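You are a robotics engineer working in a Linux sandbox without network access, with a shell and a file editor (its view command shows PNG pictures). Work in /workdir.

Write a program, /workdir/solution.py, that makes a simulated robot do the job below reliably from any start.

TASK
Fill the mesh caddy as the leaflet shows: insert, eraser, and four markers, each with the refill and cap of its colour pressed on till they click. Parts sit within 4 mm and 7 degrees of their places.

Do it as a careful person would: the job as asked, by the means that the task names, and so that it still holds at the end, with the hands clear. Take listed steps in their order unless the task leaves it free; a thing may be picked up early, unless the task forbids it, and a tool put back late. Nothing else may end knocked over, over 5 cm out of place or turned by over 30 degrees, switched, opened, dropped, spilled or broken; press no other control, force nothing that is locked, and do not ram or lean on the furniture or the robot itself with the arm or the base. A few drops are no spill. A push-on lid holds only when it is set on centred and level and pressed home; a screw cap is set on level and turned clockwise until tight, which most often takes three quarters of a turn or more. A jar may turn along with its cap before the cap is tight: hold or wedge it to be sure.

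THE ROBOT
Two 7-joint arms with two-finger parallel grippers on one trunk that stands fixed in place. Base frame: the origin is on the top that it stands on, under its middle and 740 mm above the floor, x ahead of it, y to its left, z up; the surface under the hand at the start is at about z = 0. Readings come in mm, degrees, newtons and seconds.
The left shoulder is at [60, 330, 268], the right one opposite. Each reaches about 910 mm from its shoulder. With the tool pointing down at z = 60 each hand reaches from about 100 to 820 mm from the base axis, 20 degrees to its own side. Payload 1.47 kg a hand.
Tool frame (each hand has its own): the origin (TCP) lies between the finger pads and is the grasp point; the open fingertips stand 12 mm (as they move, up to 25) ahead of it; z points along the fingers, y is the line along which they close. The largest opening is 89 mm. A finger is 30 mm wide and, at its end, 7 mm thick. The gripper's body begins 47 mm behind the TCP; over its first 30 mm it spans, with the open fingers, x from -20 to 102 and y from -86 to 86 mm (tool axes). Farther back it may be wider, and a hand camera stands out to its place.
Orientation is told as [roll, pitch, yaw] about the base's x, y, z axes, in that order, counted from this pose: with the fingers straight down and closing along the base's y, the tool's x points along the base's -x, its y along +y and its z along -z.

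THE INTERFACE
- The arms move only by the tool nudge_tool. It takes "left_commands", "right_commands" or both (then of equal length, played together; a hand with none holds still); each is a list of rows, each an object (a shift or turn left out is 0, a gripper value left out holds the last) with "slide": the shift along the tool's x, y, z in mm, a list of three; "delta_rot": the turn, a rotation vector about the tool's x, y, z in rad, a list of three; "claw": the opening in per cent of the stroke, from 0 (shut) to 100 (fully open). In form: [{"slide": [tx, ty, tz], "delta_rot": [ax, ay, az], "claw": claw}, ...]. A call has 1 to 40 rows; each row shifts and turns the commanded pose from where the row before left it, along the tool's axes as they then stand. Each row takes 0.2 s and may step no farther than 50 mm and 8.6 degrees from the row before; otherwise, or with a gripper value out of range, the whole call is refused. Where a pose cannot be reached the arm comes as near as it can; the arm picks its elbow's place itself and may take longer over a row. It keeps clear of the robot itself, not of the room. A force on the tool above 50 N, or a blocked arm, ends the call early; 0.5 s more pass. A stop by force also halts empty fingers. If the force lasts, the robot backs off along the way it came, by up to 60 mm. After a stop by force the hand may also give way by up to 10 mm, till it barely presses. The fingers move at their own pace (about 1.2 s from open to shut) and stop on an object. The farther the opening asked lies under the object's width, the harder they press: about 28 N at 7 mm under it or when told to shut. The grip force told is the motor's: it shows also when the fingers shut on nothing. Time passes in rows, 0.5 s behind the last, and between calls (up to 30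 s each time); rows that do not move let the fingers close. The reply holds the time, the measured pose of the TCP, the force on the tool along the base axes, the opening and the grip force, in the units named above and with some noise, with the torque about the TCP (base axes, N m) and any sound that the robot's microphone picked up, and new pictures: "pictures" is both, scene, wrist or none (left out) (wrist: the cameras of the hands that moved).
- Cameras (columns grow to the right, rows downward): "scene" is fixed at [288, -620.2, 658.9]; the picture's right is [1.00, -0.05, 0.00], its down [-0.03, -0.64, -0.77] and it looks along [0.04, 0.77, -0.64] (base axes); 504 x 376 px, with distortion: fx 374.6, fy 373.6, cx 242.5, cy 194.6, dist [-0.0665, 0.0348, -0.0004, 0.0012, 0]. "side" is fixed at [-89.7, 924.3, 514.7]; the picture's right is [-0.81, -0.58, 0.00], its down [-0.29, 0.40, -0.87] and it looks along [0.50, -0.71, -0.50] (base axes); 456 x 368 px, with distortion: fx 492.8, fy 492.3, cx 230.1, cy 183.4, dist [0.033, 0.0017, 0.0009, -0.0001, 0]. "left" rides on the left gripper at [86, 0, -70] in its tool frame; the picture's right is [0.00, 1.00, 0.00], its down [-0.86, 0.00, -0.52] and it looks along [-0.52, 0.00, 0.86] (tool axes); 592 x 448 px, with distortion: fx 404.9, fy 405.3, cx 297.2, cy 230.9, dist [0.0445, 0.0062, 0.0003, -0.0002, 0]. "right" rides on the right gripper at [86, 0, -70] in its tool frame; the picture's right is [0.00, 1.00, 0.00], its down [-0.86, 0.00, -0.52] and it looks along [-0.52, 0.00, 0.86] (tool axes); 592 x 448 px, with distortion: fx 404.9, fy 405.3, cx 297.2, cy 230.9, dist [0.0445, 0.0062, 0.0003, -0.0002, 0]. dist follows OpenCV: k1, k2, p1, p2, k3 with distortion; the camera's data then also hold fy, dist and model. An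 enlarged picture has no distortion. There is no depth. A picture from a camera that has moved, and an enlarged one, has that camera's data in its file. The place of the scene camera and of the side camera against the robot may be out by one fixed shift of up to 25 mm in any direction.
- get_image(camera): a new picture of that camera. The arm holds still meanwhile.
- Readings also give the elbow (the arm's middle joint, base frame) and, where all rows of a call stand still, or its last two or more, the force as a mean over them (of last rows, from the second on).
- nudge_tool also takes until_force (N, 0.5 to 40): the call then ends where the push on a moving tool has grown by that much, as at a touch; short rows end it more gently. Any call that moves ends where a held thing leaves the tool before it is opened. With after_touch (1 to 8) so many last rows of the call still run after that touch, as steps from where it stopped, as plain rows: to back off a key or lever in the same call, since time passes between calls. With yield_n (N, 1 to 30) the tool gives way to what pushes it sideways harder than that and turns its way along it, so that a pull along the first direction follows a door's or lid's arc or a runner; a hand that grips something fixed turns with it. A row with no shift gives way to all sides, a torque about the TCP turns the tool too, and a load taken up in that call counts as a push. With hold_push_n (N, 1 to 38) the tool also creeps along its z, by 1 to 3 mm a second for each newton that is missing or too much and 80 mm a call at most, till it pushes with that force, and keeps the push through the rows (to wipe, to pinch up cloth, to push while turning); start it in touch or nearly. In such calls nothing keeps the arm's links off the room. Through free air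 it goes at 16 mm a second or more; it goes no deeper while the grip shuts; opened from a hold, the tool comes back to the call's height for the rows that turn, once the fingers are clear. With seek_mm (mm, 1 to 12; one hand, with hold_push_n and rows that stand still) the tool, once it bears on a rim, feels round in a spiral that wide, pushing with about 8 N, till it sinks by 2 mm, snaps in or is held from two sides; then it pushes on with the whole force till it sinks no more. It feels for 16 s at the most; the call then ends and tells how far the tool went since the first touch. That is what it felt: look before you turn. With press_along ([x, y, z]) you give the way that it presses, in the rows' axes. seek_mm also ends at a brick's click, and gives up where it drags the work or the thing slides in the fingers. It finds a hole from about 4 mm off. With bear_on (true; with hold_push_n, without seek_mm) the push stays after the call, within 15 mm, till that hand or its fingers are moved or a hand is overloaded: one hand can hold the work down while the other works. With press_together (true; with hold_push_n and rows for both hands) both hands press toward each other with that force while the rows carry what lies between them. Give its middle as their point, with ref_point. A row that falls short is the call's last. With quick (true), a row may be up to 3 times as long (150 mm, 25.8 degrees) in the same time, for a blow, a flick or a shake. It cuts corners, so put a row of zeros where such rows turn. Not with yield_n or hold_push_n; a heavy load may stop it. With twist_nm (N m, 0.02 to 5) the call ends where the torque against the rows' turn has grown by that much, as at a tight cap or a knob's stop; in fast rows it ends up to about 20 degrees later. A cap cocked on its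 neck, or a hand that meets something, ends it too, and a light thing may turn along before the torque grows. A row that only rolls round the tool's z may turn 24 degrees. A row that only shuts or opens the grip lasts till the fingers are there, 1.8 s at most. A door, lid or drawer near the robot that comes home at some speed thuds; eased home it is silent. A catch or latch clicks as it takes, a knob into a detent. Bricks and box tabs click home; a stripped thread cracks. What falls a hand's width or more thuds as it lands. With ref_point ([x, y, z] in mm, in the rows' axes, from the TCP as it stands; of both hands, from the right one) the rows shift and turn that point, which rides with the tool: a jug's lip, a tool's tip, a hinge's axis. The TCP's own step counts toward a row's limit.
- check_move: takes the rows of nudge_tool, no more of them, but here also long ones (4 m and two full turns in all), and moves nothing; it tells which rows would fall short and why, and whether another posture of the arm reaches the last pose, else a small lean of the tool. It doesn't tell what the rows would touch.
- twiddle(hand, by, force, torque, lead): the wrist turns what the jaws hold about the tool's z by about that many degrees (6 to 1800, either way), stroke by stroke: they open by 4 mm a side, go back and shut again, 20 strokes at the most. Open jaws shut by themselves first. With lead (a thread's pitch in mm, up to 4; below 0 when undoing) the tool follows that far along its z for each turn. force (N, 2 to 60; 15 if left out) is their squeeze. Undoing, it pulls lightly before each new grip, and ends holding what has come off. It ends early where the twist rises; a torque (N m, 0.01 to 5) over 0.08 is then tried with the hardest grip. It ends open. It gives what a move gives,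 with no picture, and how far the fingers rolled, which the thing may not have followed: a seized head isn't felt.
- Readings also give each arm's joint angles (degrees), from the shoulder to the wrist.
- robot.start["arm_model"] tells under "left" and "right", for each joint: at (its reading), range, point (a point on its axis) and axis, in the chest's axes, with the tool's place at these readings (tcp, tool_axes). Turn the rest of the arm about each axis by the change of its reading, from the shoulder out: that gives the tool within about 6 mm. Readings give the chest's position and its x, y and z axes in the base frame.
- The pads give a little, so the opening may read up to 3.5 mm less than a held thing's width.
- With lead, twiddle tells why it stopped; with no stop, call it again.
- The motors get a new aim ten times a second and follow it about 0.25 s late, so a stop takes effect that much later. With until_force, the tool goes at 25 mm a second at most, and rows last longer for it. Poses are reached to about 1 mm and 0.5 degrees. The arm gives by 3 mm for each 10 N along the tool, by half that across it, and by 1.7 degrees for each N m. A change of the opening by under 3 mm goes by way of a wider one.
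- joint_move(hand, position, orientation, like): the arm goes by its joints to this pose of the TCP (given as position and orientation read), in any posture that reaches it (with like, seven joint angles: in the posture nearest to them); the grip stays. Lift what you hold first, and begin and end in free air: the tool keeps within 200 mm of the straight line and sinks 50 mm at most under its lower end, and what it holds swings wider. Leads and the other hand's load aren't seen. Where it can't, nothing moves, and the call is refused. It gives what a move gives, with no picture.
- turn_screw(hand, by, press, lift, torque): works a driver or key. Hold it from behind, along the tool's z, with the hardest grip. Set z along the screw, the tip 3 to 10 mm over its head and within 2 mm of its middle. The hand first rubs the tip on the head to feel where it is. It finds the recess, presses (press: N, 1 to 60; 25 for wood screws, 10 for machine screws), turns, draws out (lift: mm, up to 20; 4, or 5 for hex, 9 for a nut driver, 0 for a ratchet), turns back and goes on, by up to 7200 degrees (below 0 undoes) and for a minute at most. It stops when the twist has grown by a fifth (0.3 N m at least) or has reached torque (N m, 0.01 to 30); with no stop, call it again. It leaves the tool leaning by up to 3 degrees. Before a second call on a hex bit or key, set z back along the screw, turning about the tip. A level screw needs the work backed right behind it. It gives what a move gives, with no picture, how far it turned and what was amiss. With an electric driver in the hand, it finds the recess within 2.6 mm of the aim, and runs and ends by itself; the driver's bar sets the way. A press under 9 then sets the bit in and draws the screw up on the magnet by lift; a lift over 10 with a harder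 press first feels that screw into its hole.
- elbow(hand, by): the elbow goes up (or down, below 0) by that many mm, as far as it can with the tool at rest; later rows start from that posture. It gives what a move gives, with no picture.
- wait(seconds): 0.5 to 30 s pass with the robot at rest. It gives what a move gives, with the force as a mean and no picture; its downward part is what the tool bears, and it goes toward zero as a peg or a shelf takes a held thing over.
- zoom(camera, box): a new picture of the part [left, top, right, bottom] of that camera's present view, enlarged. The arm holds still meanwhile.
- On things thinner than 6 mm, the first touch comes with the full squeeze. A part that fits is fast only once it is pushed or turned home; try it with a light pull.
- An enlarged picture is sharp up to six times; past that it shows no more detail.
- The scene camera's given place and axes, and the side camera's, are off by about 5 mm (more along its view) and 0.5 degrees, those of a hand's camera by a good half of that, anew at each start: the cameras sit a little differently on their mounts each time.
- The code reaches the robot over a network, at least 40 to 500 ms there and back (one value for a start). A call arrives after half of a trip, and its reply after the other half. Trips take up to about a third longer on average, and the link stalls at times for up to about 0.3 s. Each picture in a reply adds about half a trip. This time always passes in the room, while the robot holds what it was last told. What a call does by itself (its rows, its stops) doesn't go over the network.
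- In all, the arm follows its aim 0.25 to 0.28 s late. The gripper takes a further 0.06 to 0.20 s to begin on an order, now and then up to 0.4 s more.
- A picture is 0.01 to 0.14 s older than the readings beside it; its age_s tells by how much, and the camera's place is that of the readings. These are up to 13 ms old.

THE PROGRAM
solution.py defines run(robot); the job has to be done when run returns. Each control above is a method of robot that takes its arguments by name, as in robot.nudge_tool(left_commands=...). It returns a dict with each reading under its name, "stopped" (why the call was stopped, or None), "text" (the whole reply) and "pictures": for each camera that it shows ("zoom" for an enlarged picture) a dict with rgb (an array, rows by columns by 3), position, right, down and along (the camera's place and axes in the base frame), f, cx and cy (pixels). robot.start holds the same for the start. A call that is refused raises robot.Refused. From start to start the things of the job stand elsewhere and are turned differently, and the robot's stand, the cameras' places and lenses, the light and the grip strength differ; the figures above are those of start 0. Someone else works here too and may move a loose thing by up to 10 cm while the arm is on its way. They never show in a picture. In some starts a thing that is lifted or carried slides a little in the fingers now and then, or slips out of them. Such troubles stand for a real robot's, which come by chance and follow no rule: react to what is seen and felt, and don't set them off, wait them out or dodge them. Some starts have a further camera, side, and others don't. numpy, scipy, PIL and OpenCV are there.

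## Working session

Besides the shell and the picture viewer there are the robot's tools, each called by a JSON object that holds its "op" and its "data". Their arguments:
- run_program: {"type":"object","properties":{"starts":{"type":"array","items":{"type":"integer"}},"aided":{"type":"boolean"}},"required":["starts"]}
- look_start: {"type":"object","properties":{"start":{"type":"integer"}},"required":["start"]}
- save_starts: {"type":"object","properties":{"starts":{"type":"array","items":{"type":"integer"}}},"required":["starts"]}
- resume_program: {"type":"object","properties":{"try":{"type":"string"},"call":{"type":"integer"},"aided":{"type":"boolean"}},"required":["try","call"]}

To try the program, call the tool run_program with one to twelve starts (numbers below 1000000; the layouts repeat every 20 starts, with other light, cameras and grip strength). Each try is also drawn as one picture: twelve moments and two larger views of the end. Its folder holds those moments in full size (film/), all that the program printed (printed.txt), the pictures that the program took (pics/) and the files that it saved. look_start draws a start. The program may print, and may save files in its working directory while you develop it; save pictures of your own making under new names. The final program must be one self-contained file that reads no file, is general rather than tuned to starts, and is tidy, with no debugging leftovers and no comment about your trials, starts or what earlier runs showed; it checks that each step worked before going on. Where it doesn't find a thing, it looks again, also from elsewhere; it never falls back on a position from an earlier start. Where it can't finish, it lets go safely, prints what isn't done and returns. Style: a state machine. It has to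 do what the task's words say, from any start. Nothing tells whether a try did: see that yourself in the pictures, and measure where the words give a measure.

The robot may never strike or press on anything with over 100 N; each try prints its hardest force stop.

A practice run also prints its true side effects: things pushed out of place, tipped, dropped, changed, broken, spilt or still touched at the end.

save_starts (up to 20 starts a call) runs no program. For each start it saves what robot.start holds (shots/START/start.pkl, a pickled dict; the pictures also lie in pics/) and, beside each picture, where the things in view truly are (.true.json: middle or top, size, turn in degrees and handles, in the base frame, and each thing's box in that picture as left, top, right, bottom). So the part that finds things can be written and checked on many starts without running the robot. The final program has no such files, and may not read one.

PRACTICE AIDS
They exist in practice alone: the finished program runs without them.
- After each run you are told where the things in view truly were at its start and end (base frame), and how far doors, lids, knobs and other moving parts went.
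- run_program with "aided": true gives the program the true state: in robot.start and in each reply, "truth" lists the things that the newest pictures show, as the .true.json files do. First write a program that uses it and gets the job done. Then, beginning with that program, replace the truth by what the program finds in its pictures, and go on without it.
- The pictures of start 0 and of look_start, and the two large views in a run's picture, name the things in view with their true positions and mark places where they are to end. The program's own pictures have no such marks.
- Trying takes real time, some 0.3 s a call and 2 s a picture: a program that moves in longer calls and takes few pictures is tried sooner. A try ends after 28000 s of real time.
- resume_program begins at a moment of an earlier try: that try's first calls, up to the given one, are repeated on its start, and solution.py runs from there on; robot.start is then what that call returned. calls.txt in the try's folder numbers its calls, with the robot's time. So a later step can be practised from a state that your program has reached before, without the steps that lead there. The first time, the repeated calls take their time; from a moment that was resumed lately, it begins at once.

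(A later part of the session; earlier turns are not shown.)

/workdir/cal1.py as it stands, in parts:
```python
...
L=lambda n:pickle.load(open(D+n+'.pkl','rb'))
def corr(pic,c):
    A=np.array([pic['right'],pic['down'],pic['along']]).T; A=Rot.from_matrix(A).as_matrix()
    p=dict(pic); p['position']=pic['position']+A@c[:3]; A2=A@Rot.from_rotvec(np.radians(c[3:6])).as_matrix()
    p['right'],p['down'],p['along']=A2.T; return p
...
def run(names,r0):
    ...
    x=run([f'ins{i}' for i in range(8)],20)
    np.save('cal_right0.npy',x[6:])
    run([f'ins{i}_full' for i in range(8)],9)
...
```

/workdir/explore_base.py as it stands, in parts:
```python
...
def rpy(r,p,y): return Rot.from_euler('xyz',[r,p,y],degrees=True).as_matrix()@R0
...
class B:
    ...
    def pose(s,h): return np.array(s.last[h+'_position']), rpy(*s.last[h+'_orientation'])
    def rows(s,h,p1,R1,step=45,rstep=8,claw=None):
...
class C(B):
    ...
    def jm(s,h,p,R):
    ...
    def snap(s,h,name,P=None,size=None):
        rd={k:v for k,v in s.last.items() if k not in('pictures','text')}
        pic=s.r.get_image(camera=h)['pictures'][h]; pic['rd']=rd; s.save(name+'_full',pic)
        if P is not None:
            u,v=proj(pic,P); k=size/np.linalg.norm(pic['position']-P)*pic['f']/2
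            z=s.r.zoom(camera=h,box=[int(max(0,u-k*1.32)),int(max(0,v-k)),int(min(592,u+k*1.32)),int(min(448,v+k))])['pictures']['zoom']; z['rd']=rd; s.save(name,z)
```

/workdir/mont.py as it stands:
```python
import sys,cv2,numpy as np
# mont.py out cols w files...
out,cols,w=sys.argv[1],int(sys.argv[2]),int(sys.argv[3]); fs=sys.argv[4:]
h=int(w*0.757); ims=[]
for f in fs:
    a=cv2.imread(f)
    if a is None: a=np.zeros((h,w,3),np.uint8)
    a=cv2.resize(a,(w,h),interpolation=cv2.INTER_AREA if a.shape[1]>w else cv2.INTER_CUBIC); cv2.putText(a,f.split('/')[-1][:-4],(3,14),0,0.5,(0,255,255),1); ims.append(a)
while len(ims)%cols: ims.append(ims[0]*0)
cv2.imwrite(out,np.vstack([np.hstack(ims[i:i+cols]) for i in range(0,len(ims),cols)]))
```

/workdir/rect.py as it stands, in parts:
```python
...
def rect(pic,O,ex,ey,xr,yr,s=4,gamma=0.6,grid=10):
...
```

```bash
cd /workdir; python3 -c "
from cal1 import *
np.set_printoptions(precision=2,suppress=True,linewidth=200)
N=np.array([[0,1,0],[-.856,0,-.517],[-.517,0,.856]]).T; N=Rot.from_matrix(N).as_matrix()
for n,h in [(f'ins{i}','right') for i in range(8)]+[(f'cad{i}','right') for i in range(6)]+[('barrel','left'),('barrelend','left'),('eraser','left')]:
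  o=[]
  for p in (L(n+'_full'),L(n)):
    rd=p['rd']; R=Rot.from_euler('xyz',rd[h+'_orientation'],degrees=True).as_matrix()@np.diag([-1,1,-1])
    A=np.array([p['right'],p['down'],p['along']]).T
    o+=[R.T@(p['position']-rd[h+'_position']), np.degrees(Rot.from_matrix(R.T@A@N.T).as_rotvec())]
  print(n,*o, rd[h+'_joint angles'])
for s in range(0,20,2):
  st=pickle.load(open(f'shots/{s}/start.pkl','rb')); o=[]
  for h in ('left','right'):
    p=st['pictures'][h]; R=Rot.from_euler('xyz',st[h+'_orientation'],degrees=True).as_matrix()@np.diag([-1,1,-1])
    A=np.array([p['right'],p['down'],p['along']]).T
    o+=[R.T@(p['position']-st[h+'_position']), np.degrees(Rot.from_matrix(R.T@A@N.T).as_rotvec()), np.array(st['arm_model'][h]['tcp'])+[0,0,268]-st[h+'_position']]
  print(s,*o,p['f'],p['cx'],p['dist'][:2])
"
```

```text
ins0 [ 87.04   0.06 -69.75] [ 0.02 -0.07 -0.  ] [ 87.     0.96 -69.67] [ 0.04 -0.06 -0.05] [20.1, -11.6, -0.8, 130.8, 7.8, 84.7, -162.8]
ins1 [ 86.58   0.38 -70.43] [ 0.11  0.07 -0.15] [ 86.45   0.38 -70.61] [ 0.12  0.09 -0.15] [45.7, -65.0, -1.0, 165.9, -8.2, 72.2, -132.6]
ins2 [ 86.61  -0.64 -69.85] [-0.01 -0.09 -0.06] [ 86.61  -0.64 -69.85] [-0.   -0.09 -0.06] [-4.4, -54.3, -1.6, 163.3, 24.5, 75.0, -102.7]
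ins3 [ 85.63  -0.42 -70.17] [ 0.04  0.08 -0.04] [ 85.53  -0.42 -70.16] [ 0.06  0.09 -0.03] [45.6, -32.6, -0.5, 147.5, -7.9, 72.4, -41.9]
ins4 [ 86.13  -0.08 -70.18] [-0.06  0.02 -0.12] [ 86.13  -0.18 -70.18] [-0.08  0.01 -0.13] [63.2, -81.7, 2.0, 174.5, -20.8, 76.2, 66.7]
ins5 [ 86.25   0.82 -70.02] [ 0.15  0.04 -0.21] [ 86.34   0.82 -69.98] [ 0.16  0.03 -0.25] [51.4, -18.8, 1.8, 138.0, -14.3, 81.7, 147.7]
ins6 [ 85.55   0.45 -70.4 ] [ 0.    0.19 -0.12] [ 85.45   0.35 -70.6 ] [ 0.    0.22 -0.11] [21.6, -50.8, -0.4, 145.7, 0.0, 85.2, 111.2]
ins7 [ 86.66  -0.26 -69.58] [ 0.08 -0.14 -0.01] [ 86.66  -0.26 -69.58] [ 0.09 -0.14 -0.  ] [-3.4, -0.9, -6.3, 130.2, 24.1, 90.0, -153.6]
cad0 [ 86.62   0.75 -69.73] [ 0.11 -0.03 -0.08] [ 86.62   0.75 -69.73] [ 0.11 -0.03 -0.08] [47.8, 55.1, 4.0, 33.3, 1.3, 116.2, -168.6]
cad1 [ 86.73  -0.67 -69.99] [ 0.04 -0.03 -0.12] [ 86.66  -0.73 -70.02] [ 0.04 -0.03 -0.11] [38.5, 8.8, -3.3, 109.1, 27.7, 67.0, -107.0]
cad2 [ 85.72   0.2  -70.25] [ 0.08  0.04 -0.15] [ 85.85   0.19 -70.19] [ 0.07  0.03 -0.15] [69.4, 21.3, -1.8, 90.6, -21.6, 81.0, 123.5]
cad3 [ 86.76  -0.44 -70.25] [-0.07 -0.05 -0.08] [ 86.87  -0.45 -70.38] [-0.08 -0.04 -0.06] [62.9, 19.5, 4.0, 93.4, -15.2, 74.7, -58.3]
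cad4 [ 85.69   0.15 -69.64] [ 0.01  0.09 -0.12] [ 85.55   0.02 -69.51] [-0.01  0.1  -0.16] [42.6, 7.5, -2.0, 109.2, 11.4, 63.7, 85.6]
cad5 [ 86.75   0.45 -70.03] [ 0.03  0.01 -0.04] [ 86.67   0.52 -70.12] [ 0.03  0.01 -0.02] [55.0, -9.1, 0.0, 130.5, -3.7, 49.1, -162.8]
barrel [ 86.77  -0.62 -69.45] [-0.    0.07 -0.06] [ 86.77  -0.62 -69.45] [ 0.    0.06 -0.07] [-22.4, -25.9, -2.3, 156.7, 28.0, 58.2, -119.2]
barrelend [ 86.86   0.08 -69.84] [-0.07  0.01 -0.03] [ 86.86   0.08 -69.84] [-0.09  0.01 -0.01] [-7.0, -15.6, 0.3, 142.3, -3.1, 73.1, -8.4]
eraser [ 86.62  -0.61 -69.96] [-0.01  0.09 -0.2 ] [ 86.71  -0.58 -69.98] [-0.    0.09 -0.22] [-19.1, -12.5, -0.2, 140.0, -18.7, 54.9, -76.2]
0 [ 85.78  -0.23 -69.75] [ 0.1  -0.08 -0.04] [-0.2 -0.2  0. ] [ 87.1   0.3 -70. ] [ 0.04 -0.05 -0.09] [-0.1  0.1  0. ] 404.9 297.2 [0.04 0.01]
2 [ 86.8  -0.2 -70. ] [-0.04  0.01  0.01] [ 0.2 -0.2  0. ] [ 85.4  -0.3 -70.2] [-0.05  0.01 -0.01] [ 0.1 -0.4  0.1] 404.9 297.2 [0.04 0.01]
4 [ 86.7   0.4 -70.2] [ 0.09 -0.04 -0.05] [ 0.1 -0.3  0.2] [ 85.8  -0.5 -70.1] [ 0.11 -0.06 -0.04] [ 0.1 -0.1  0.2] 404.9 297.2 [0.04 0.01]
6 [ 86.5  -0.4 -69.9] [-0.07  0.07  0.02] [0. 0. 0.] [ 85.8   0.1 -70.2] [-0.06  0.05  0.01] [ 0.1 -0.2  0.1] 404.9 297.2 [0.04 0.01]
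8 [ 86.7  -0.8 -69.8] [0.05 0.05 0.02] [ 0.1 -0.2  0.1] [ 85.9   0.4 -70. ] [0.04 0.07 0.05] [-0.1 -0.1  0.1] 404.9 297.2 [0.04 0.01]
10 [ 86.7  -0.5 -70.1] [ 0.02 -0.02 -0.01] [ 0.  -0.2  0.1] [ 86.1   0.1 -70. ] [ 0.02 -0.03 -0.  ] [-0.1 -0.2  0.1] 404.9 297.2 [0.04 0.01]
12 [ 86.2   0.3 -70. ] [ 0.03  0.   -0.01] [-0.2 -0.1  0. ] [ 86.5  -0.4 -69.9] [ 0.03 -0.01  0.03] [ 0.   0.1 -0.1] 404.9 297.2 [0.04 0.01]
14 [ 86.1  -1.  -69.7] [-0.06  0.05  0.07] [-0.1 -0.3 -0.2] [ 86.8   0.6 -70.4] [-0.08  0.06  0.04] [-0.2  0.   0.2] 404.9 297.2 [0.04 0.01]
16 [ 86.6    0.55 -69.8 ] [-0.06 -0.03 -0.01] [ 0.  -0.2 -0.1] [ 85.7  -0.3 -70.1] [-0.05 -0.04 -0.1 ] [-0.1  0.   0.1] 404.9 297.2 [0.04 0.01]
18 [ 86.8  -0.5 -69.7] [0.01 0.   0.08] [ 0.  -0.2 -0.1] [ 86.    0.3 -69.9] [-0.01  0.01  0.06] [ 0.  -0.2 -0.1] 404.9 297.2 [0.04 0.01]
```

```bash
cd /workdir; python3 -c "
import cal1
from cal1 import *
N=np.array([[0,1,0],[-.856,0,-.517],[-.517,0,.856]]).T; N=Rot.from_matrix(N).as_matrix()
L0=cal1.L
for mode in ('pos','both'):
  def L2(n):
    p=L0(n); rd=p['rd']; h='right'; R=Rot.from_euler('xyz',rd[h+'_orientation'],degrees=True).as_matrix()@np.diag([-1,1,-1])
    p['position']=rd[h+'_position']+R@[86.3,0,-70]
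    if mode=='both': p['right'],p['down'],p['along']=(R@N).T
    return p
  cal1.L=L2
  run([f'ins{i}' for i in range(8)],20)
"
cat > m1.py <<'E'
from cal1 import *
c=np.load('cal_right0.npy')
a=np.radians(40); 
# caddy: which axis is long?
ex=np.array([np.cos(a+np.pi/2),np.sin(a+np.pi/2),0]); ey=np.array([np.cos(a),np.sin(a),0])
ex,ey=ey,ex
o=[]
for n,z in (('cad0',44),('cad0',12),('cad0',2),('cad3',44),('cad4',12),('cad4',2)):
    p=corr(L(n),c); im=rect(p,[378,79,z],ex,-ey,(-90,90),(-72,72),s=3.7,gamma=.45); cv2.putText(im,f'{n} z={z}',(40,40),0,.7,(0,0,255),2); o.append(im)
cv2.imwrite('v/a.png',np.vstack([np.hstack(o[:3]),np.hstack(o[3:])]))
E
python3 m1.py
```

```text
[ 274.29 -200.7    50.66] 176.67 [35.909 11.578] [ 3.724 -2.089  6.792 -0.684 -0.17   0.545] rms 0.399
   192 [2.06 0.06]   192 [-0.46 -0.28]   192 [-0.72  0.13]   192 [-0.23  0.4 ]   192 [-0.32 -0.99]   192 [ 0.37 -0.23]   192 [-0.14  0.13]   192 [0.4  0.59]
[ 274.21 -200.39   51.85] 176.97 [36.093 11.637] [ 2.47   0.321  4.514 -0.234  0.157  0.183] rms 0.31
   192 [2.87 0.49]   192 [-0.04  0.06]   192 [-0.51  0.14]   192 [-0.86  0.1 ]   192 [ 0.59 -1.12]   192 [ 0.01 -0.05]   192 [-0.05  0.02]   192 [-0.01  0.22]
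```

View /workdir/v/a.png

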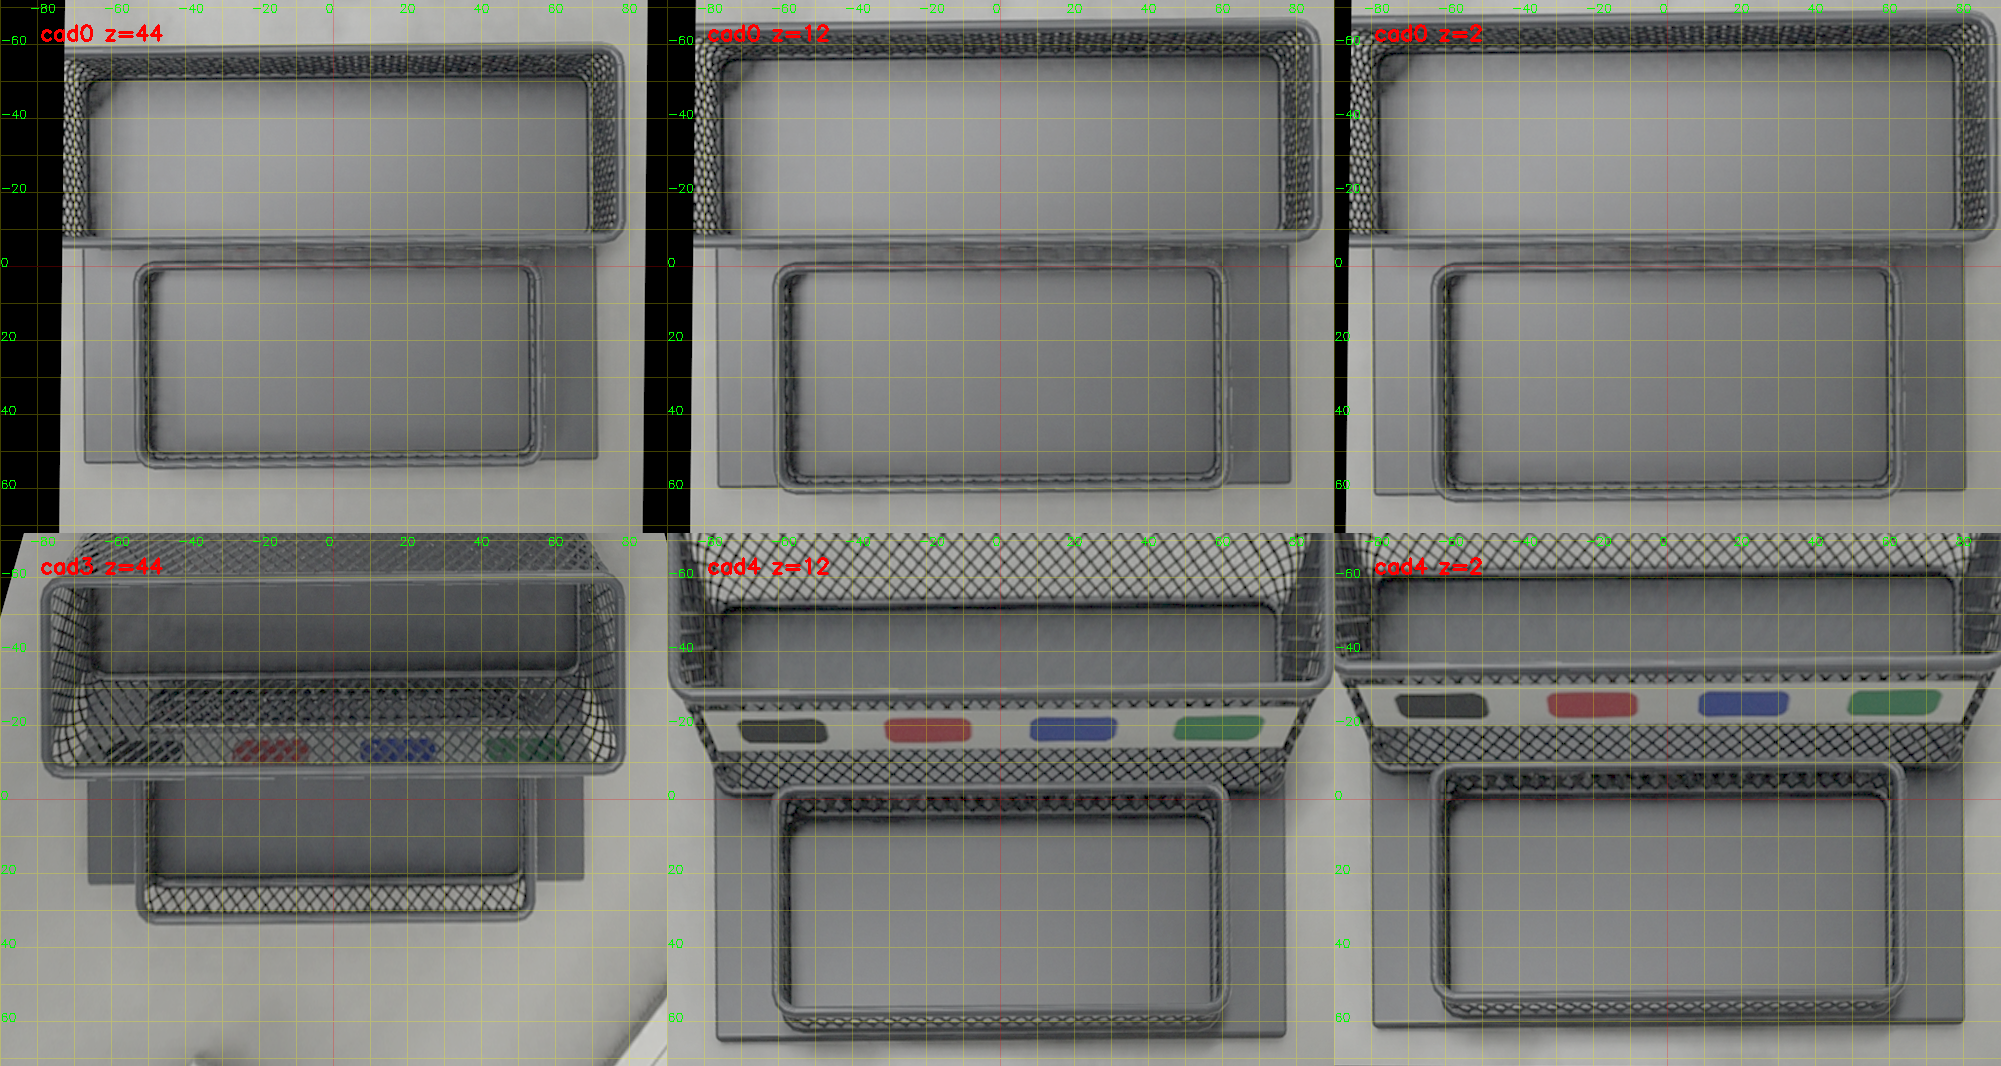

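```bash
cd /workdir; cat > m2.py <<'E'
from cal1 import *
c=np.load('cal_right0.npy')
def side(p,O,ax,xr,yr,s,grid=5):
    ax=np.array(ax,float); v=np.array(O)-p['position']; ex=np.cross(v,ax); ex/=np.linalg.norm(ex)
    return rect(p,O,ex,ax,xr,yr,s=s,gamma=.6,grid=grid)
o=[side(corr(L('refill'),c),[444,-60,0],[0,0,1],(-15,15),(25,105),10),
   side(corr(L('cap'),c),[237,68,0],[0,0,1],(-20,20),(-15,65),10),
   side(L('barrel'),[359,315,10.5],[np.cos(np.radians(12)),np.sin(np.radians(12)),0],(-22,22),(-57,57),800/114)]
b=cv2.imread(D+'barrelend.png'); e=cv2.imread(D+'eraser.png')
o.append(np.vstack([cv2.resize(b,(528,400)),cv2.resize(e,(528,400))]))
cv2.imwrite('v/a.png',np.hstack([cv2.resize(a,(a.shape[1],800)) for a in o]))
E
python3 m2.py
```

```text
(no output)
```

View /workdir/v/a.png

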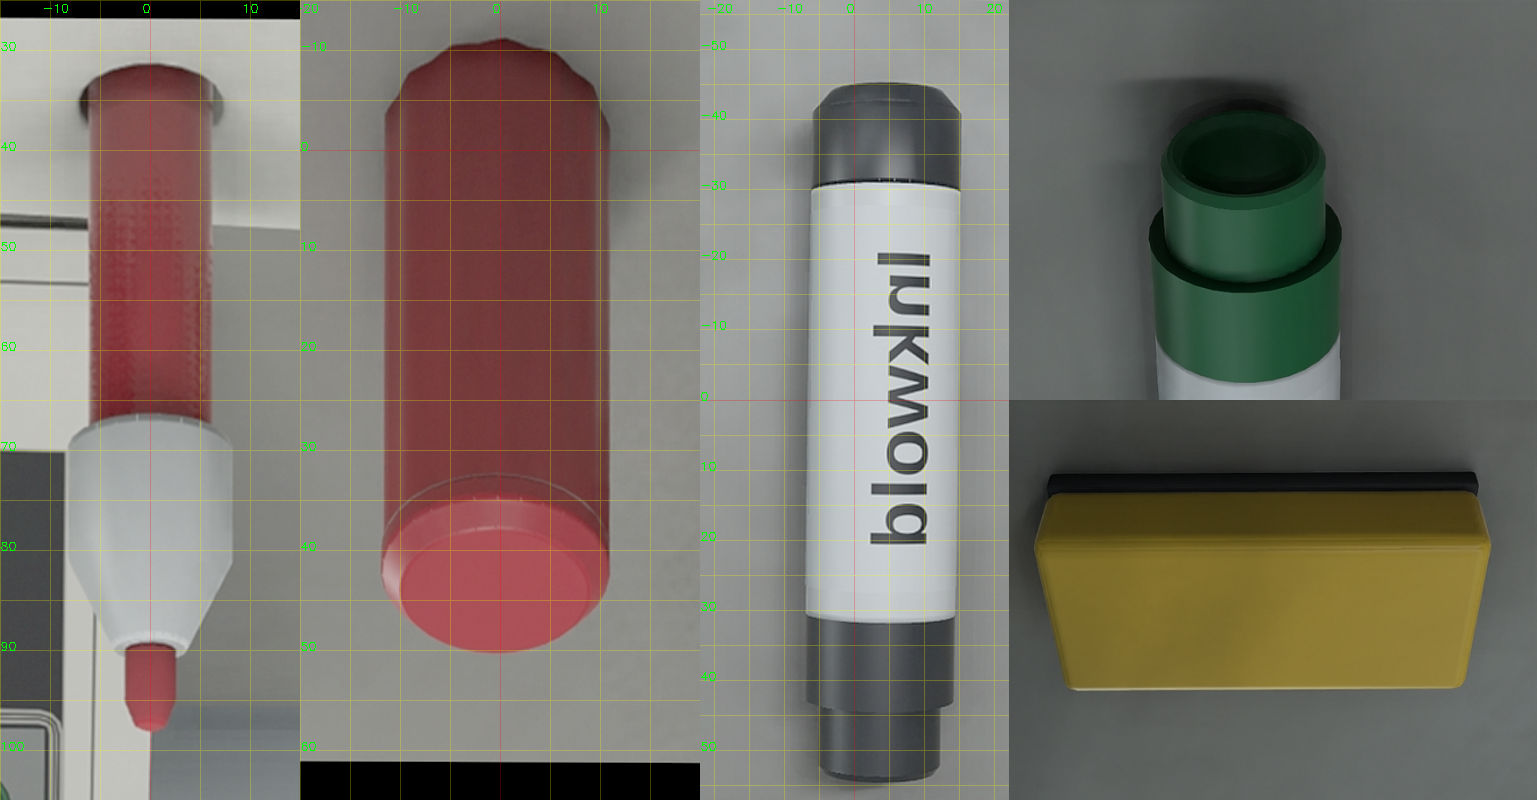

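```bash
cd /workdir
cp explore_base.py solution.py; cat >> solution.py <<'E'
def tip(w): return 25.3-55+np.sqrt(55**2-(w/2-8.5)**2)
def run(robot):
    b=C(robot)
    def show(t,h):
        l=b.last; print(t,l['clock'],l[h+'_position'],l[h+'_orientation'],'F',l[h+'_ft_force'],'w',l[h+'_width'],l[h+'_grasp_force'],'|',l['stopped'],'|',[ (k,v) for k,v in l.items() if not k.startswith(('left_','right_','chest','clock','text','pictures','stopped','truth'))])
    def nd(h,rows,t,**k):
        b.last=robot.nudge_tool(**{h+'_commands':rows},**k); show(t,h)
    def go(h,p,t,R=None,step=30,claw=None,**k):
        nd(h,b.rows(h,p,b.pose(h)[1] if R is None else R,step=step,claw=claw),t+str(np.round(p,1)),**k)
    def claw(h,w): nd(h,[{'claw':w/.888}],f'claw{w}')
    h='right'
    b.jm('left',[250,450,300],rpy(0,0,0))
    R=rpy(0,0,176.8-180)
    b.jm(h,[273.7,-200.6,140],R); show('jm',h); claw(h,62)
    go(h,[273.7,-200.6,52-14+tip(46)],'down',R); nd(h,[{}],'zero'); go(h,[273.7,-200.6,52-14+tip(46)],'again',R)
    claw(h,0); b.snap(h,'ins_grip')
    go(h,[273.7,-200.6,170],'up',R); b.snap(h,'ins_held')
    a=np.radians(39.7); K=np.array([378.3,79,0]); X=np.array([np.cos(a),np.sin(a),0]); Y=np.array([-np.sin(a),np.cos(a),0]); Z=np.array([0,0,1.])
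    c=K+33.3*Y; R=rpy(0,0,39.7-180)
    b.jm(h,c+170*Z,R); show('jm',h)
    go(h,c+(50+38+tip(46))*Z,'hover',R); go(h,c+(50+38+tip(46))*Z,'hover',R); b.snap(h,'ins_hover')
    go(h,c+(45+tip(46))*Z,'in',R,step=4,until_force=6); b.snap(h,'ins_in')
    claw(h,60); go(h,c+200*Z,'up',R); b.snap(h,'ins_done')
    b.jm(h,[300,-200,250],rpy(0,0,-60))
    h='left'
    ax=np.array([np.cos(np.radians(12)),np.sin(np.radians(12)),0]); P=np.array([359,315,10.5])+ax*24
    R=rpy(0,45,12); tcp=P-R@np.array([-8,0,tip(21)-4.5]) 
    low=tcp+R@np.array([-15,0,tip(21)]); print('lowest corner',low)
    tcp[2]+=1.5-low[2]; rel=R.T@(np.array([359,315,10.5])-47.5*ax-tcp); print('foot in tool',rel)
    b.jm(h,tcp+100*Z,R); claw(h,36); go(h,tcp+20*Z,'pre',R); b.snap(h,'bar_pre'); go(h,tcp,'down',R,step=5,until_force=6); claw(h,0); b.snap(h,'bar_grip')
    go(h,tcp+150*Z,'up',R); b.snap(h,'bar_held')
    H=c-54*X; R=rpy(0,-45,-60)
    b.jm(h,H+120*Z-R@rel,R); show('jm',h)
    go(h,H+60*Z-R@rel,'hover',R); go(h,H+60*Z-R@rel,'hover',R); b.snap(h,'bar_hover')
    go(h,H+0*Z-R@rel,'in',R,step=4,until_force=5); b.snap(h,'bar_in')
    claw(h,32); go(h,b.pose(h)[0]-R[:,2]*50,'back',R); b.snap(h,'bar_done')
    go(h,b.pose(h)[0]+100*Z,'up',R)
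    b.jm(h,[250,450,300],rpy(0,0,0))
E
```

```text
(no output)
```

{"op": "run_program", "data": {"starts": [0]}}

```text
start 0: the program ran to its end; ended at 74 s after 40 calls; force stops 0; side effects: none; picture: runs/006_start0/film.png
truly, at the start (base frame, mm): mesh caddy middle [378.0, 79.0, 22.0], turned 40.0 degrees; pen insert middle [274.0, -200.0, 26.0], turned 177.0 degrees; board eraser middle [378.0, 556.0, 16.0], turned 22.0 degrees; black marker barrel middle [359.0, 315.0, 10.0], turned 102.0 degrees; red marker barrel middle [304.0, 459.0, 10.0], turned 106.0 degrees; blue marker barrel middle [294.0, 234.0, 10.0], turned 67.0 degrees; green marker barrel middle [266.0, 378.0, 10.0], turned 87.0 degrees; black refill middle [451.0, -144.0, 51.0], turned -85.0 degrees; black pen cap middle [222.0, 140.0, 23.0], turned 90.0 degrees; red refill middle [444.0, -60.0, 51.0], turned -85.0 degrees; red pen cap middle [237.0, 68.0, 23.0], turned -52.0 degrees; blue refill middle [455.0, -186.0, 51.0], turned -85.0 degrees; blue pen cap middle [388.0, -273.0, 23.0], turned -37.0 degrees; green refill middle [448.0, -102.0, 51.0], turned -85.0 degrees; green pen cap middle [126.0, 34.0, 23.0], turned -62.0 degrees; leaflet middle [614.0, 150.0, 133.0], turned -87.0 degrees
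truly, at the end (base frame, mm): mesh caddy middle [380.0, 77.0, 22.0], turned 41.0 degrees; pen insert middle [358.0, 101.0, 50.0], turned 42.0 degrees; board eraser middle [378.0, 556.0, 16.0], turned 22.0 degrees; black marker barrel middle [267.0, 168.0, 11.0], turned -130.0 degrees; red marker barrel middle [304.0, 459.0, 10.0], turned 106.0 degrees; blue marker barrel middle [294.0, 234.0, 10.0], turned 67.0 degrees; green marker barrel middle [266.0, 378.0, 10.0], turned 87.0 degrees; black refill middle [451.0, -144.0, 51.0], turned -85.0 degrees; black pen cap middle [222.0, 140.0, 23.0], turned 90.0 degrees; red refill middle [444.0, -60.0, 51.0], turned -85.0 degrees; red pen cap middle [237.0, 68.0, 23.0], turned -52.0 degrees; blue refill middle [455.0, -186.0, 51.0], turned -85.0 degrees; blue pen cap middle [388.0, -273.0, 23.0], turned -37.0 degrees; green refill middle [448.0, -102.0, 51.0], turned -85.0 degrees; green pen cap middle [126.0, 34.0, 23.0], turned -62.0 degrees; refill rack middle [449.0, -123.0, 18.0], turned -85.0 degrees
21.7, 31.5] [0.0, 44.9, 11.7] F [0.5, -0.6, -0.1] w 36.0 0.1 | None | [("left joints allow a turn about the tool's z of", [60.0, -360.0])]
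claw0 50.4 [391.2, 321.8, 31.7] [0.0, 44.9, 12.2] F [0.3, 0.4, 0.1] w 20.3 27.9 | None | [("left joints allow a turn about the tool's z of", [60.0, -360.0])]
up[391.3 321.9 180. ] 53.5 [389.0, 321.8, 178.5] [0.1, 45.0, 11.9] F [0.7, 0.0, 0.6] w 20.3 27.6 | None | [("left joints allow a turn about the tool's z of", [0.0, -350.0])]
refused left [306.  87. 201.] it found no way there; nothing moved
jm 53.5 [389.0, 321.8, 178.5] [0.1, 45.0, 11.9] F [0.7, 0.0, 0.6] w 20.3 27.6 | None | [("left joints allow a turn about the tool's z of", [0.0, -350.0])]
hover[305.7  87.  140.5] 58.2 [324.1, 135.4, 148.8] [-11.3, -27.4, -41.4] F [-0.7, 0.0, 0.0] w 20.3 27.5 | None | [('left hand out of reach, approached as far as the arm can', "row 12 (row 12: the arm would meet the robot's body; short by 17.0 mm and 7.0 degrees)"), ("left joints allow a turn about the tool's z of", [20.0, 0.0])]
hover[305.7  87.  140.5] 59.9 [324.0, 135.9, 150.4] [-11.3, -27.4, -41.4] F [0.2, -0.6, 0.4] w 20.3 28.0 | None | [('left hand out of reach, approached as far as the arm can', "row 1 (row 1: the arm would meet the robot's body; short by 17.0 mm and 8.0 degrees)"), ("left joints allow a turn about the tool's z of", [20.0, -10.0])]
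in[305.7  87.   80.5] 62.3 [322.5, 131.6, 143.8] [-10.4, -29.1, -43.1] F [0.1, -0.8, -0.8] w 20.3 27.9 | None | [('left hand out of reach, approached as far as the arm can', "row 3 (row 3: the arm would meet the robot's body; short by 3.0 mm and 1.0 degrees)"), ("left joints allow a turn about the tool's z of", [20.0, 0.0])]
claw32 64.1 [322.5, 131.7, 143.7] [-10.4, -29.1, -43.1] F [-1.0, 0.0, 0.7] w 31.5 0.1 | None | [("left joints allow a turn about the tool's z of", [20.0, 0.0])]
back[304.8 162.3 179.1] 65.1 [322.5, 131.7, 143.7] [-10.4, -29.1, -43.1] F [-0.8, 0.4, -0.9] w 31.5 0.1 | None | [('left hand out of reach, approached as far as the arm can', "row 1 (row 1: the arm would meet the robot's body; short by 17.0 mm and 7.0 degrees)"), ("left joints allow a turn about the tool's z of", [20.0, 0.0])]
up[322.5 131.7 243.7] 66.6 [322.5, 131.7, 143.7] [-10.4, -29.1, -43.1] F [0.0, -0.1, 0.9] w 31.5 0.0 | None | [('left hand out of reach, approached as far as the arm can', "row 1 (row 1: the arm would meet the robot's body; short by 25.0 mm and 5.0 degrees)"), ("left joints allow a turn about the tool's z of", [20.0, 0.0])]
```

```bash
cd /workdir; head -22 runs/006_start0/printed.txt | sed 's/("\(left\|right\) joints allow[^)]*)//' | cut -c1-330; cd runs/006_start0; python3 ../../mont.py ../../v/a.png 4 480 ins_grip_full.png ins_held_full.png ins_hover_full.png ins_in_full.png ins_done_full.png bar_pre_full.png bar_grip_full.png bar_held_full.png
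```

```text
jm 9.6 [274.0, -200.7, 139.6] [-0.2, -0.2, -3.1] F [-0.6, 0.3, 0.2] w 88.7 0.1 | None | []
claw62 11.2 [274.1, -200.6, 139.8] [0.2, -0.1, -3.1] F [-0.4, -0.7, -0.2] w 61.9 0.1 | None | []
down[ 273.7 -200.6   61.4] 12.6 [273.4, -202.9, 61.5] [-0.3, 0.4, -3.1] F [-0.9, -0.4, 0.8] w 61.9 0.1 | None | []
zero 13.6 [273.6, -202.6, 61.8] [-0.2, 0.2, -3.1] F [0.3, 0.1, -0.6] w 61.9 0.1 | None | []
again[ 273.7 -200.6   61.4] 14.6 [274.0, -199.6, 62.1] [-0.2, -0.1, -3.4] F [-0.6, -0.1, 0.4] w 61.9 0.1 | None | []
claw0 16.7 [274.0, -199.6, 62.0] [-0.1, -0.1, -3.3] F [0.2, 0.7, 0.2] w 46.1 27.4 | None | []
up[ 273.7 -200.6  170. ] 18.8 [273.2, -200.0, 169.4] [0.1, 0.1, -3.4] F [0.5, -0.3, -0.6] w 46.1 27.7 | None | []
jm 23.9 [356.9, 104.4, 170.0] [-0.1, -0.1, -140.5] F [0.3, -0.1, -0.9] w 46.1 27.5 | None | []
hover[357.  104.6 111.4] 25.1 [359.5, 104.9, 112.2] [0.0, 0.3, -139.9] F [0.5, -0.4, 0.0] w 46.1 27.1 | None | []
hover[357.  104.6 111.4] 26.1 [357.1, 104.5, 111.1] [0.4, 0.0, -140.4] F [0.1, -0.2, -1.0] w 46.1 27.0 | None | []
in[357.  104.6  68.4] 28.2 [355.7, 104.0, 103.7] [0.0, -0.4, -140.3] F [0.4, 0.2, -0.4] w 46.1 27.3 | stopped in row 4 (right hand): the force on the tool changed by as much as was asked; the commanded pose now lies on the row's line, as far along as the tool got | []
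claw60 30.0 [355.9, 104.1, 104.0] [0.0, -0.4, -140.3] F [0.6, -0.2, -0.5] w 60.4 0.0 | None | []
up[357.  104.6 200. ] 31.6 [357.1, 103.5, 200.2] [-0.1, 0.1, -140.4] F [0.4, 0.4, 0.4] w 60.4 0.0 | None | []
lowest corner [384.20467942 320.35742      2.36827202]
foot in tool [4.31720959e+01 1.91511964e-14 7.07077982e+01]
claw36 45.2 [391.3, 322.1, 129.9] [0.1, 45.1, 12.3] F [-0.5, 0.2, 0.2] w 36.0 0.1 | None | []
pre[391.3 321.9  50. ] 46.6 [392.1, 321.7, 47.8] [0.0, 45.0, 11.7] F [-0.4, -0.3, 0.1] w 36.0 0.0 | None | []
down[391.3 321.9  30. ] 48.8 [390.4, 321.7, 31.5] [0.0, 44.9, 11.7] F [0.5, -0.6, -0.1] w 36.0 0.1 | None | []
claw0 50.4 [391.2, 321.8, 31.7] [0.0, 44.9, 12.2] F [0.3, 0.4, 0.1] w 20.3 27.9 | None | []
up[391.3 321.9 180. ] 53.5 [389.0, 321.8, 178.5] [0.1, 45.0, 11.9] F [0.7, 0.0, 0.6] w 20.3 27.6 | None | []
refused left [306.  87. 201.] it found no way there; nothing moved
jm 53.5 [389.0, 321.8, 178.5] [0.1, 45.0, 11.9] F [0.7, 0.0, 0.6] w 20.3 27.6 | None | []
```

View /workdir/v/a.png

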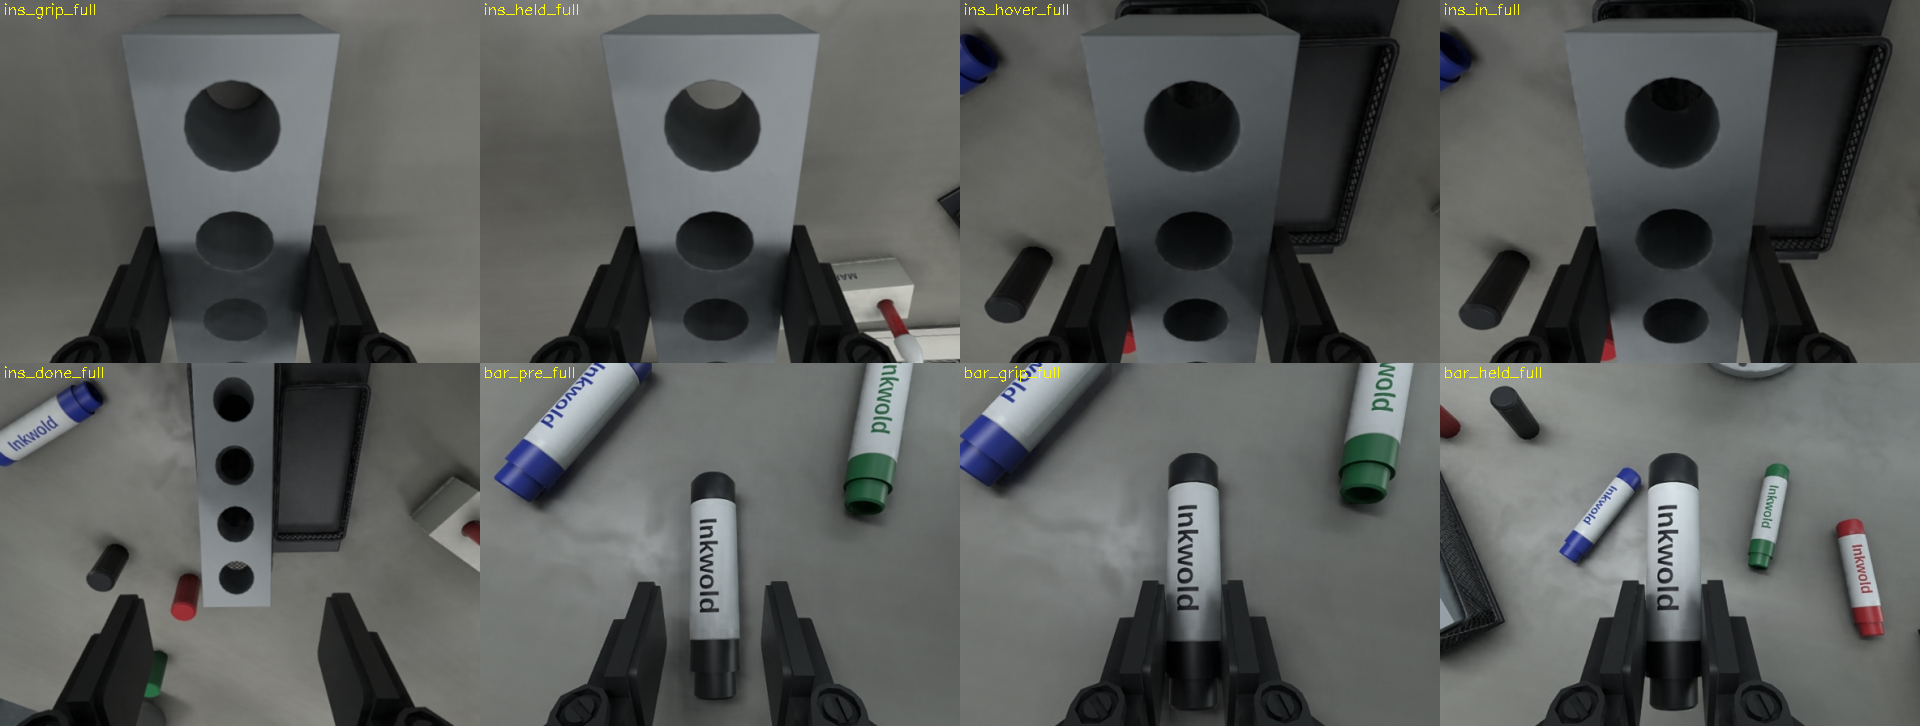

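```bash
cd /workdir; cp explore_base.py solution.py; cat >> solution.py <<'E'
def run(robot):
    np.set_printoptions(precision=2,suppress=True,linewidth=200,floatmode='fixed')
    b=C(robot); h='right'
    b.jm('left',[250,450,300],rpy(0,0,0))
    cmd=np.array([357,104,200.]); R=rpy(0,0,-140)
    b.jm(h,cmd,R)
    def rep(t,cam=False):
        p,Rm=b.pose(h); o=''
        if cam:
            pic=robot.get_image(camera=h)['pictures'][h]; o=pic['position']-(cmd+R@[86.3,0,-70])
        print(t.ljust(22),b.last['clock'],p-cmd,np.degrees(Rot.from_matrix(Rm@R.T).as_rotvec()),o)
    def mv(d,n=1,z=0,cam=False,**k):
        nonlocal cmd
        d=np.array(d,float); cmd=cmd+d
        b.last=robot.nudge_tool(right_commands=[{'slide':(R.T@d/n).tolist()}]*n+[{}]*z,**k); rep(f'{d.tolist()} {n} {z}',cam)
    rep('jm',True)
    for i in range(2): b.last=robot.wait(seconds=1); rep('wait')
    mv([0,0,0],cam=True); mv([0,0,0])
    mv([0,0,-60],2,cam=True); b.last=robot.wait(seconds=1); rep('wait'); b.last=robot.wait(seconds=3); rep('wait',True)
    for i in range(6): mv([.5,0,0],cam=i==5)
    for i in range(6): mv([-.5,0,0],cam=i==5)
    for i in range(4): mv([0,.5,0])
    for i in range(4): mv([0,-.5,0])
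    for i in range(5): mv([0,0,-4],2)
    mv([0,0,40],10); mv([0,0,-40],10,cam=True); mv([0,0,40],20,3); mv([0,0,-40],20,3,cam=True)
    mv([0,0,40],1); mv([0,0,-40],10,until_force=5,cam=True)
    mv([0,0,40],1); mv([0,0,-40],10,until_force=5)
E
```

```text
(no output)
```

{"op": "run_program", "data": {"starts": [0]}}

```text
start 0: the program ran to its end; ended at 78 s after 51 calls; force stops 0; side effects: none; picture: runs/007_start0/film.png
truly, at the start (base frame, mm): mesh caddy middle [378.0, 79.0, 22.0], turned 40.0 degrees; pen insert middle [274.0, -200.0, 26.0], turned 177.0 degrees; board eraser middle [378.0, 556.0, 16.0], turned 22.0 degrees; black marker barrel middle [359.0, 315.0, 10.0], turned 102.0 degrees; red marker barrel middle [304.0, 459.0, 10.0], turned 106.0 degrees; blue marker barrel middle [294.0, 234.0, 10.0], turned 67.0 degrees; green marker barrel middle [266.0, 378.0, 10.0], turned 87.0 degrees; black refill middle [451.0, -144.0, 51.0], turned -85.0 degrees; black pen cap middle [222.0, 140.0, 23.0], turned 90.0 degrees; red refill middle [444.0, -60.0, 51.0], turned -85.0 degrees; red pen cap middle [237.0, 68.0, 23.0], turned -52.0 degrees; blue refill middle [455.0, -186.0, 51.0], turned -85.0 degrees; blue pen cap middle [388.0, -273.0, 23.0], turned -37.0 degrees; green refill middle [448.0, -102.0, 51.0], turned -85.0 degrees; green pen cap middle [126.0, 34.0, 23.0], turned -62.0 degrees; leaflet middle [614.0, 150.0, 133.0], turned -87.0 degrees
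truly, at the end (base frame, mm): mesh caddy middle [378.0, 79.0, 22.0], turned 40.0 degrees; pen insert middle [274.0, -200.0, 26.0], turned 177.0 degrees; board eraser middle [378.0, 556.0, 16.0], turned 22.0 degrees; black marker barrel middle [359.0, 315.0, 10.0], turned 102.0 degrees; red marker barrel middle [304.0, 459.0, 10.0], turned 106.0 degrees; blue marker barrel middle [294.0, 234.0, 10.0], turned 67.0 degrees; green marker barrel middle [266.0, 378.0, 10.0], turned 87.0 degrees; black refill middle [451.0, -144.0, 51.0], turned -85.0 degrees; black pen cap middle [222.0, 140.0, 23.0], turned 90.0 degrees; red refill middle [444.0, -60.0, 51.0], turned -85.0 degrees; red pen cap middle [237.0, 68.0, 23.0], turned -52.0 degrees; blue refill middle [455.0, -186.0, 51.0], turned -85.0 degrees; blue pen cap middle [388.0, -273.0, 23.0], turned -37.0 degrees; green refill middle [448.0, -102.0, 51.0], turned -85.0 degrees; green pen cap middle [126.0, 34.0, 23.0], turned -62.0 degrees; leaflet middle [614.0, 150.0, 133.0], turned -87.0 degrees
               21.5 [0.00 0.50 2.00] [ 0.00  0.00 -0.20] 
wait                   25.3 [-0.10  0.50  2.00] [ 0.00  0.00 -0.20] [-0.61  0.63  2.00]
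[0.5, 0.0, 0.0] 1 0    26.7 [-0.50  0.50  2.00] [ 0.00  0.00 -0.20] 
[0.5, 0.0, 0.0] 1 0    27.7 [0.10 0.60 1.00] [-0.06  0.08 -0.20] 
[0.5, 0.0, 0.0] 1 0    28.9 [-0.50  0.60  1.10] [ 0.00  0.00 -0.20] 
[0.5, 0.0, 0.0] 1 0    29.9 [0.00 0.30 1.10] [-0.06  0.08 -0.20] 
[0.5, 0.0, 0.0] 1 0    31.0 [-0.60  0.40  1.10] [ 0.00  0.00 -0.20] 
[0.5, 0.0, 0.0] 1 0    32.0 [0.10 0.10 0.00] [ 0.00  0.00 -0.20] [-0.61  0.13  0.00]
[-0.5, 0.0, 0.0] 1 0   33.5 [0.50 0.10 0.10] [ 0.00  0.00 -0.20] 
[-0.5, 0.0, 0.0] 1 0   34.5 [-0.20  0.30 -0.10] [ 0.00  0.00 -0.20] 
[-0.5, 0.0, 0.0] 1 0   35.5 [ 0.40  0.30 -0.10] [ 0.00  0.00 -0.20] 
[-0.5, 0.0, 0.0] 1 0   36.5 [0.00 0.50 0.00] [ 0.00  0.00 -0.20] 
[-0.5, 0.0, 0.0] 1 0   37.5 [0.60 0.40 0.00] [ 0.00  0.00 -0.20] 
[-0.5, 0.0, 0.0] 1 0   38.5 [ 0.00  0.30 -0.30] [ 0.00  0.00 -0.20] [-0.51  0.23 -0.20]
[0.0, 0.5, 0.0] 1 0    40.0 [ 0.20 -0.30 -0.30] [ 0.00  0.00 -0.20] 
[0.0, 0.5, 0.0] 1 0    41.0 [ 0.20 -0.80 -0.30] [ 0.00  0.00 -0.20] 
[0.0, 0.5, 0.0] 1 0    42.0 [ 0.00 -0.10 -0.30] [-0.06  0.08 -0.20] 
[0.0, 0.5, 0.0] 1 0    43.0 [ 0.10 -0.70 -0.20] [ 0.00  0.00 -0.20] 
[0.0, -0.5, 0.0] 1 0   44.0 [ 0.10 -0.20 -0.20] [ 0.00  0.00 -0.20] 
[0.0, -0.5, 0.0] 1 0   45.0 [ 0.10  0.30 -0.20] [ 0.00  0.00 -0.20] 
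[0.0, -0.5, 0.0] 1 0   46.0 [ 0.30 -0.10 -0.30] [ 0.00  0.00 -0.20] 
[0.0, -0.5, 0.0] 1 0   47.0 [ 0.20  0.40 -0.30] [ 0.00  0.00 -0.20] 
[0.0, 0.0, -4.0] 2 0   48.3 [ 0.00  0.10 -0.10] [-0.06  0.08 -0.20] 
[0.0, 0.0, -4.0] 2 0   49.5 [ 0.20  0.20 -0.50] [-0.06  0.08 -0.20] 
[0.0, 0.0, -4.0] 2 0   50.7 [-0.70  0.50  0.00] [-0.06  0.08 -0.20] 
[0.0, 0.0, -4.0] 2 0   51.9 [-0.60  0.40 -0.50] [-0.06  0.08 -0.20] 
[0.0, 0.0, -4.0] 2 0   53.1 [-0.60  0.40 -0.70] [-0.06  0.08 -0.20] 
[0.0, 0.0, 40.0] 10 0  55.9 [ 0.10  0.20 -0.10] [ 0.00  0.00 -0.20] 
[0.0, 0.0, -40.0] 10 0 58.7 [ 0.10 -0.50 -0.40] [-0.06  0.08 -0.20] [-0.31 -0.37 -0.40]
[0.0, 0.0, 40.0] 20 3  64.5 [-0.40  0.10  0.00] [ 0.00  0.00 -0.20] 
[0.0, 0.0, -40.0] 20 3 69.9 [-0.30 -0.20  0.10] [ 0.00  0.00 -0.20] [-0.71  0.03  0.10]
[0.0, 0.0, 40.0] 1 0   71.3 [-1.20 -0.30 -0.40] [ 0.00  0.00 -0.20] 
[0.0, 0.0, -40.0] 10 0 74.1 [-0.20 -0.80 -0.40] [-0.06  0.08 -0.20] [-0.61 -0.57 -0.40]
[0.0, 0.0, 40.0] 1 0   75.5 [ 1.20 -0.50 -0.90] [ 0.00  0.00 -0.20] 
[0.0, 0.0, -40.0] 10 0 78.3 [ 0.20  0.40 -0.70] [-0.06  0.08 -0.20]
```

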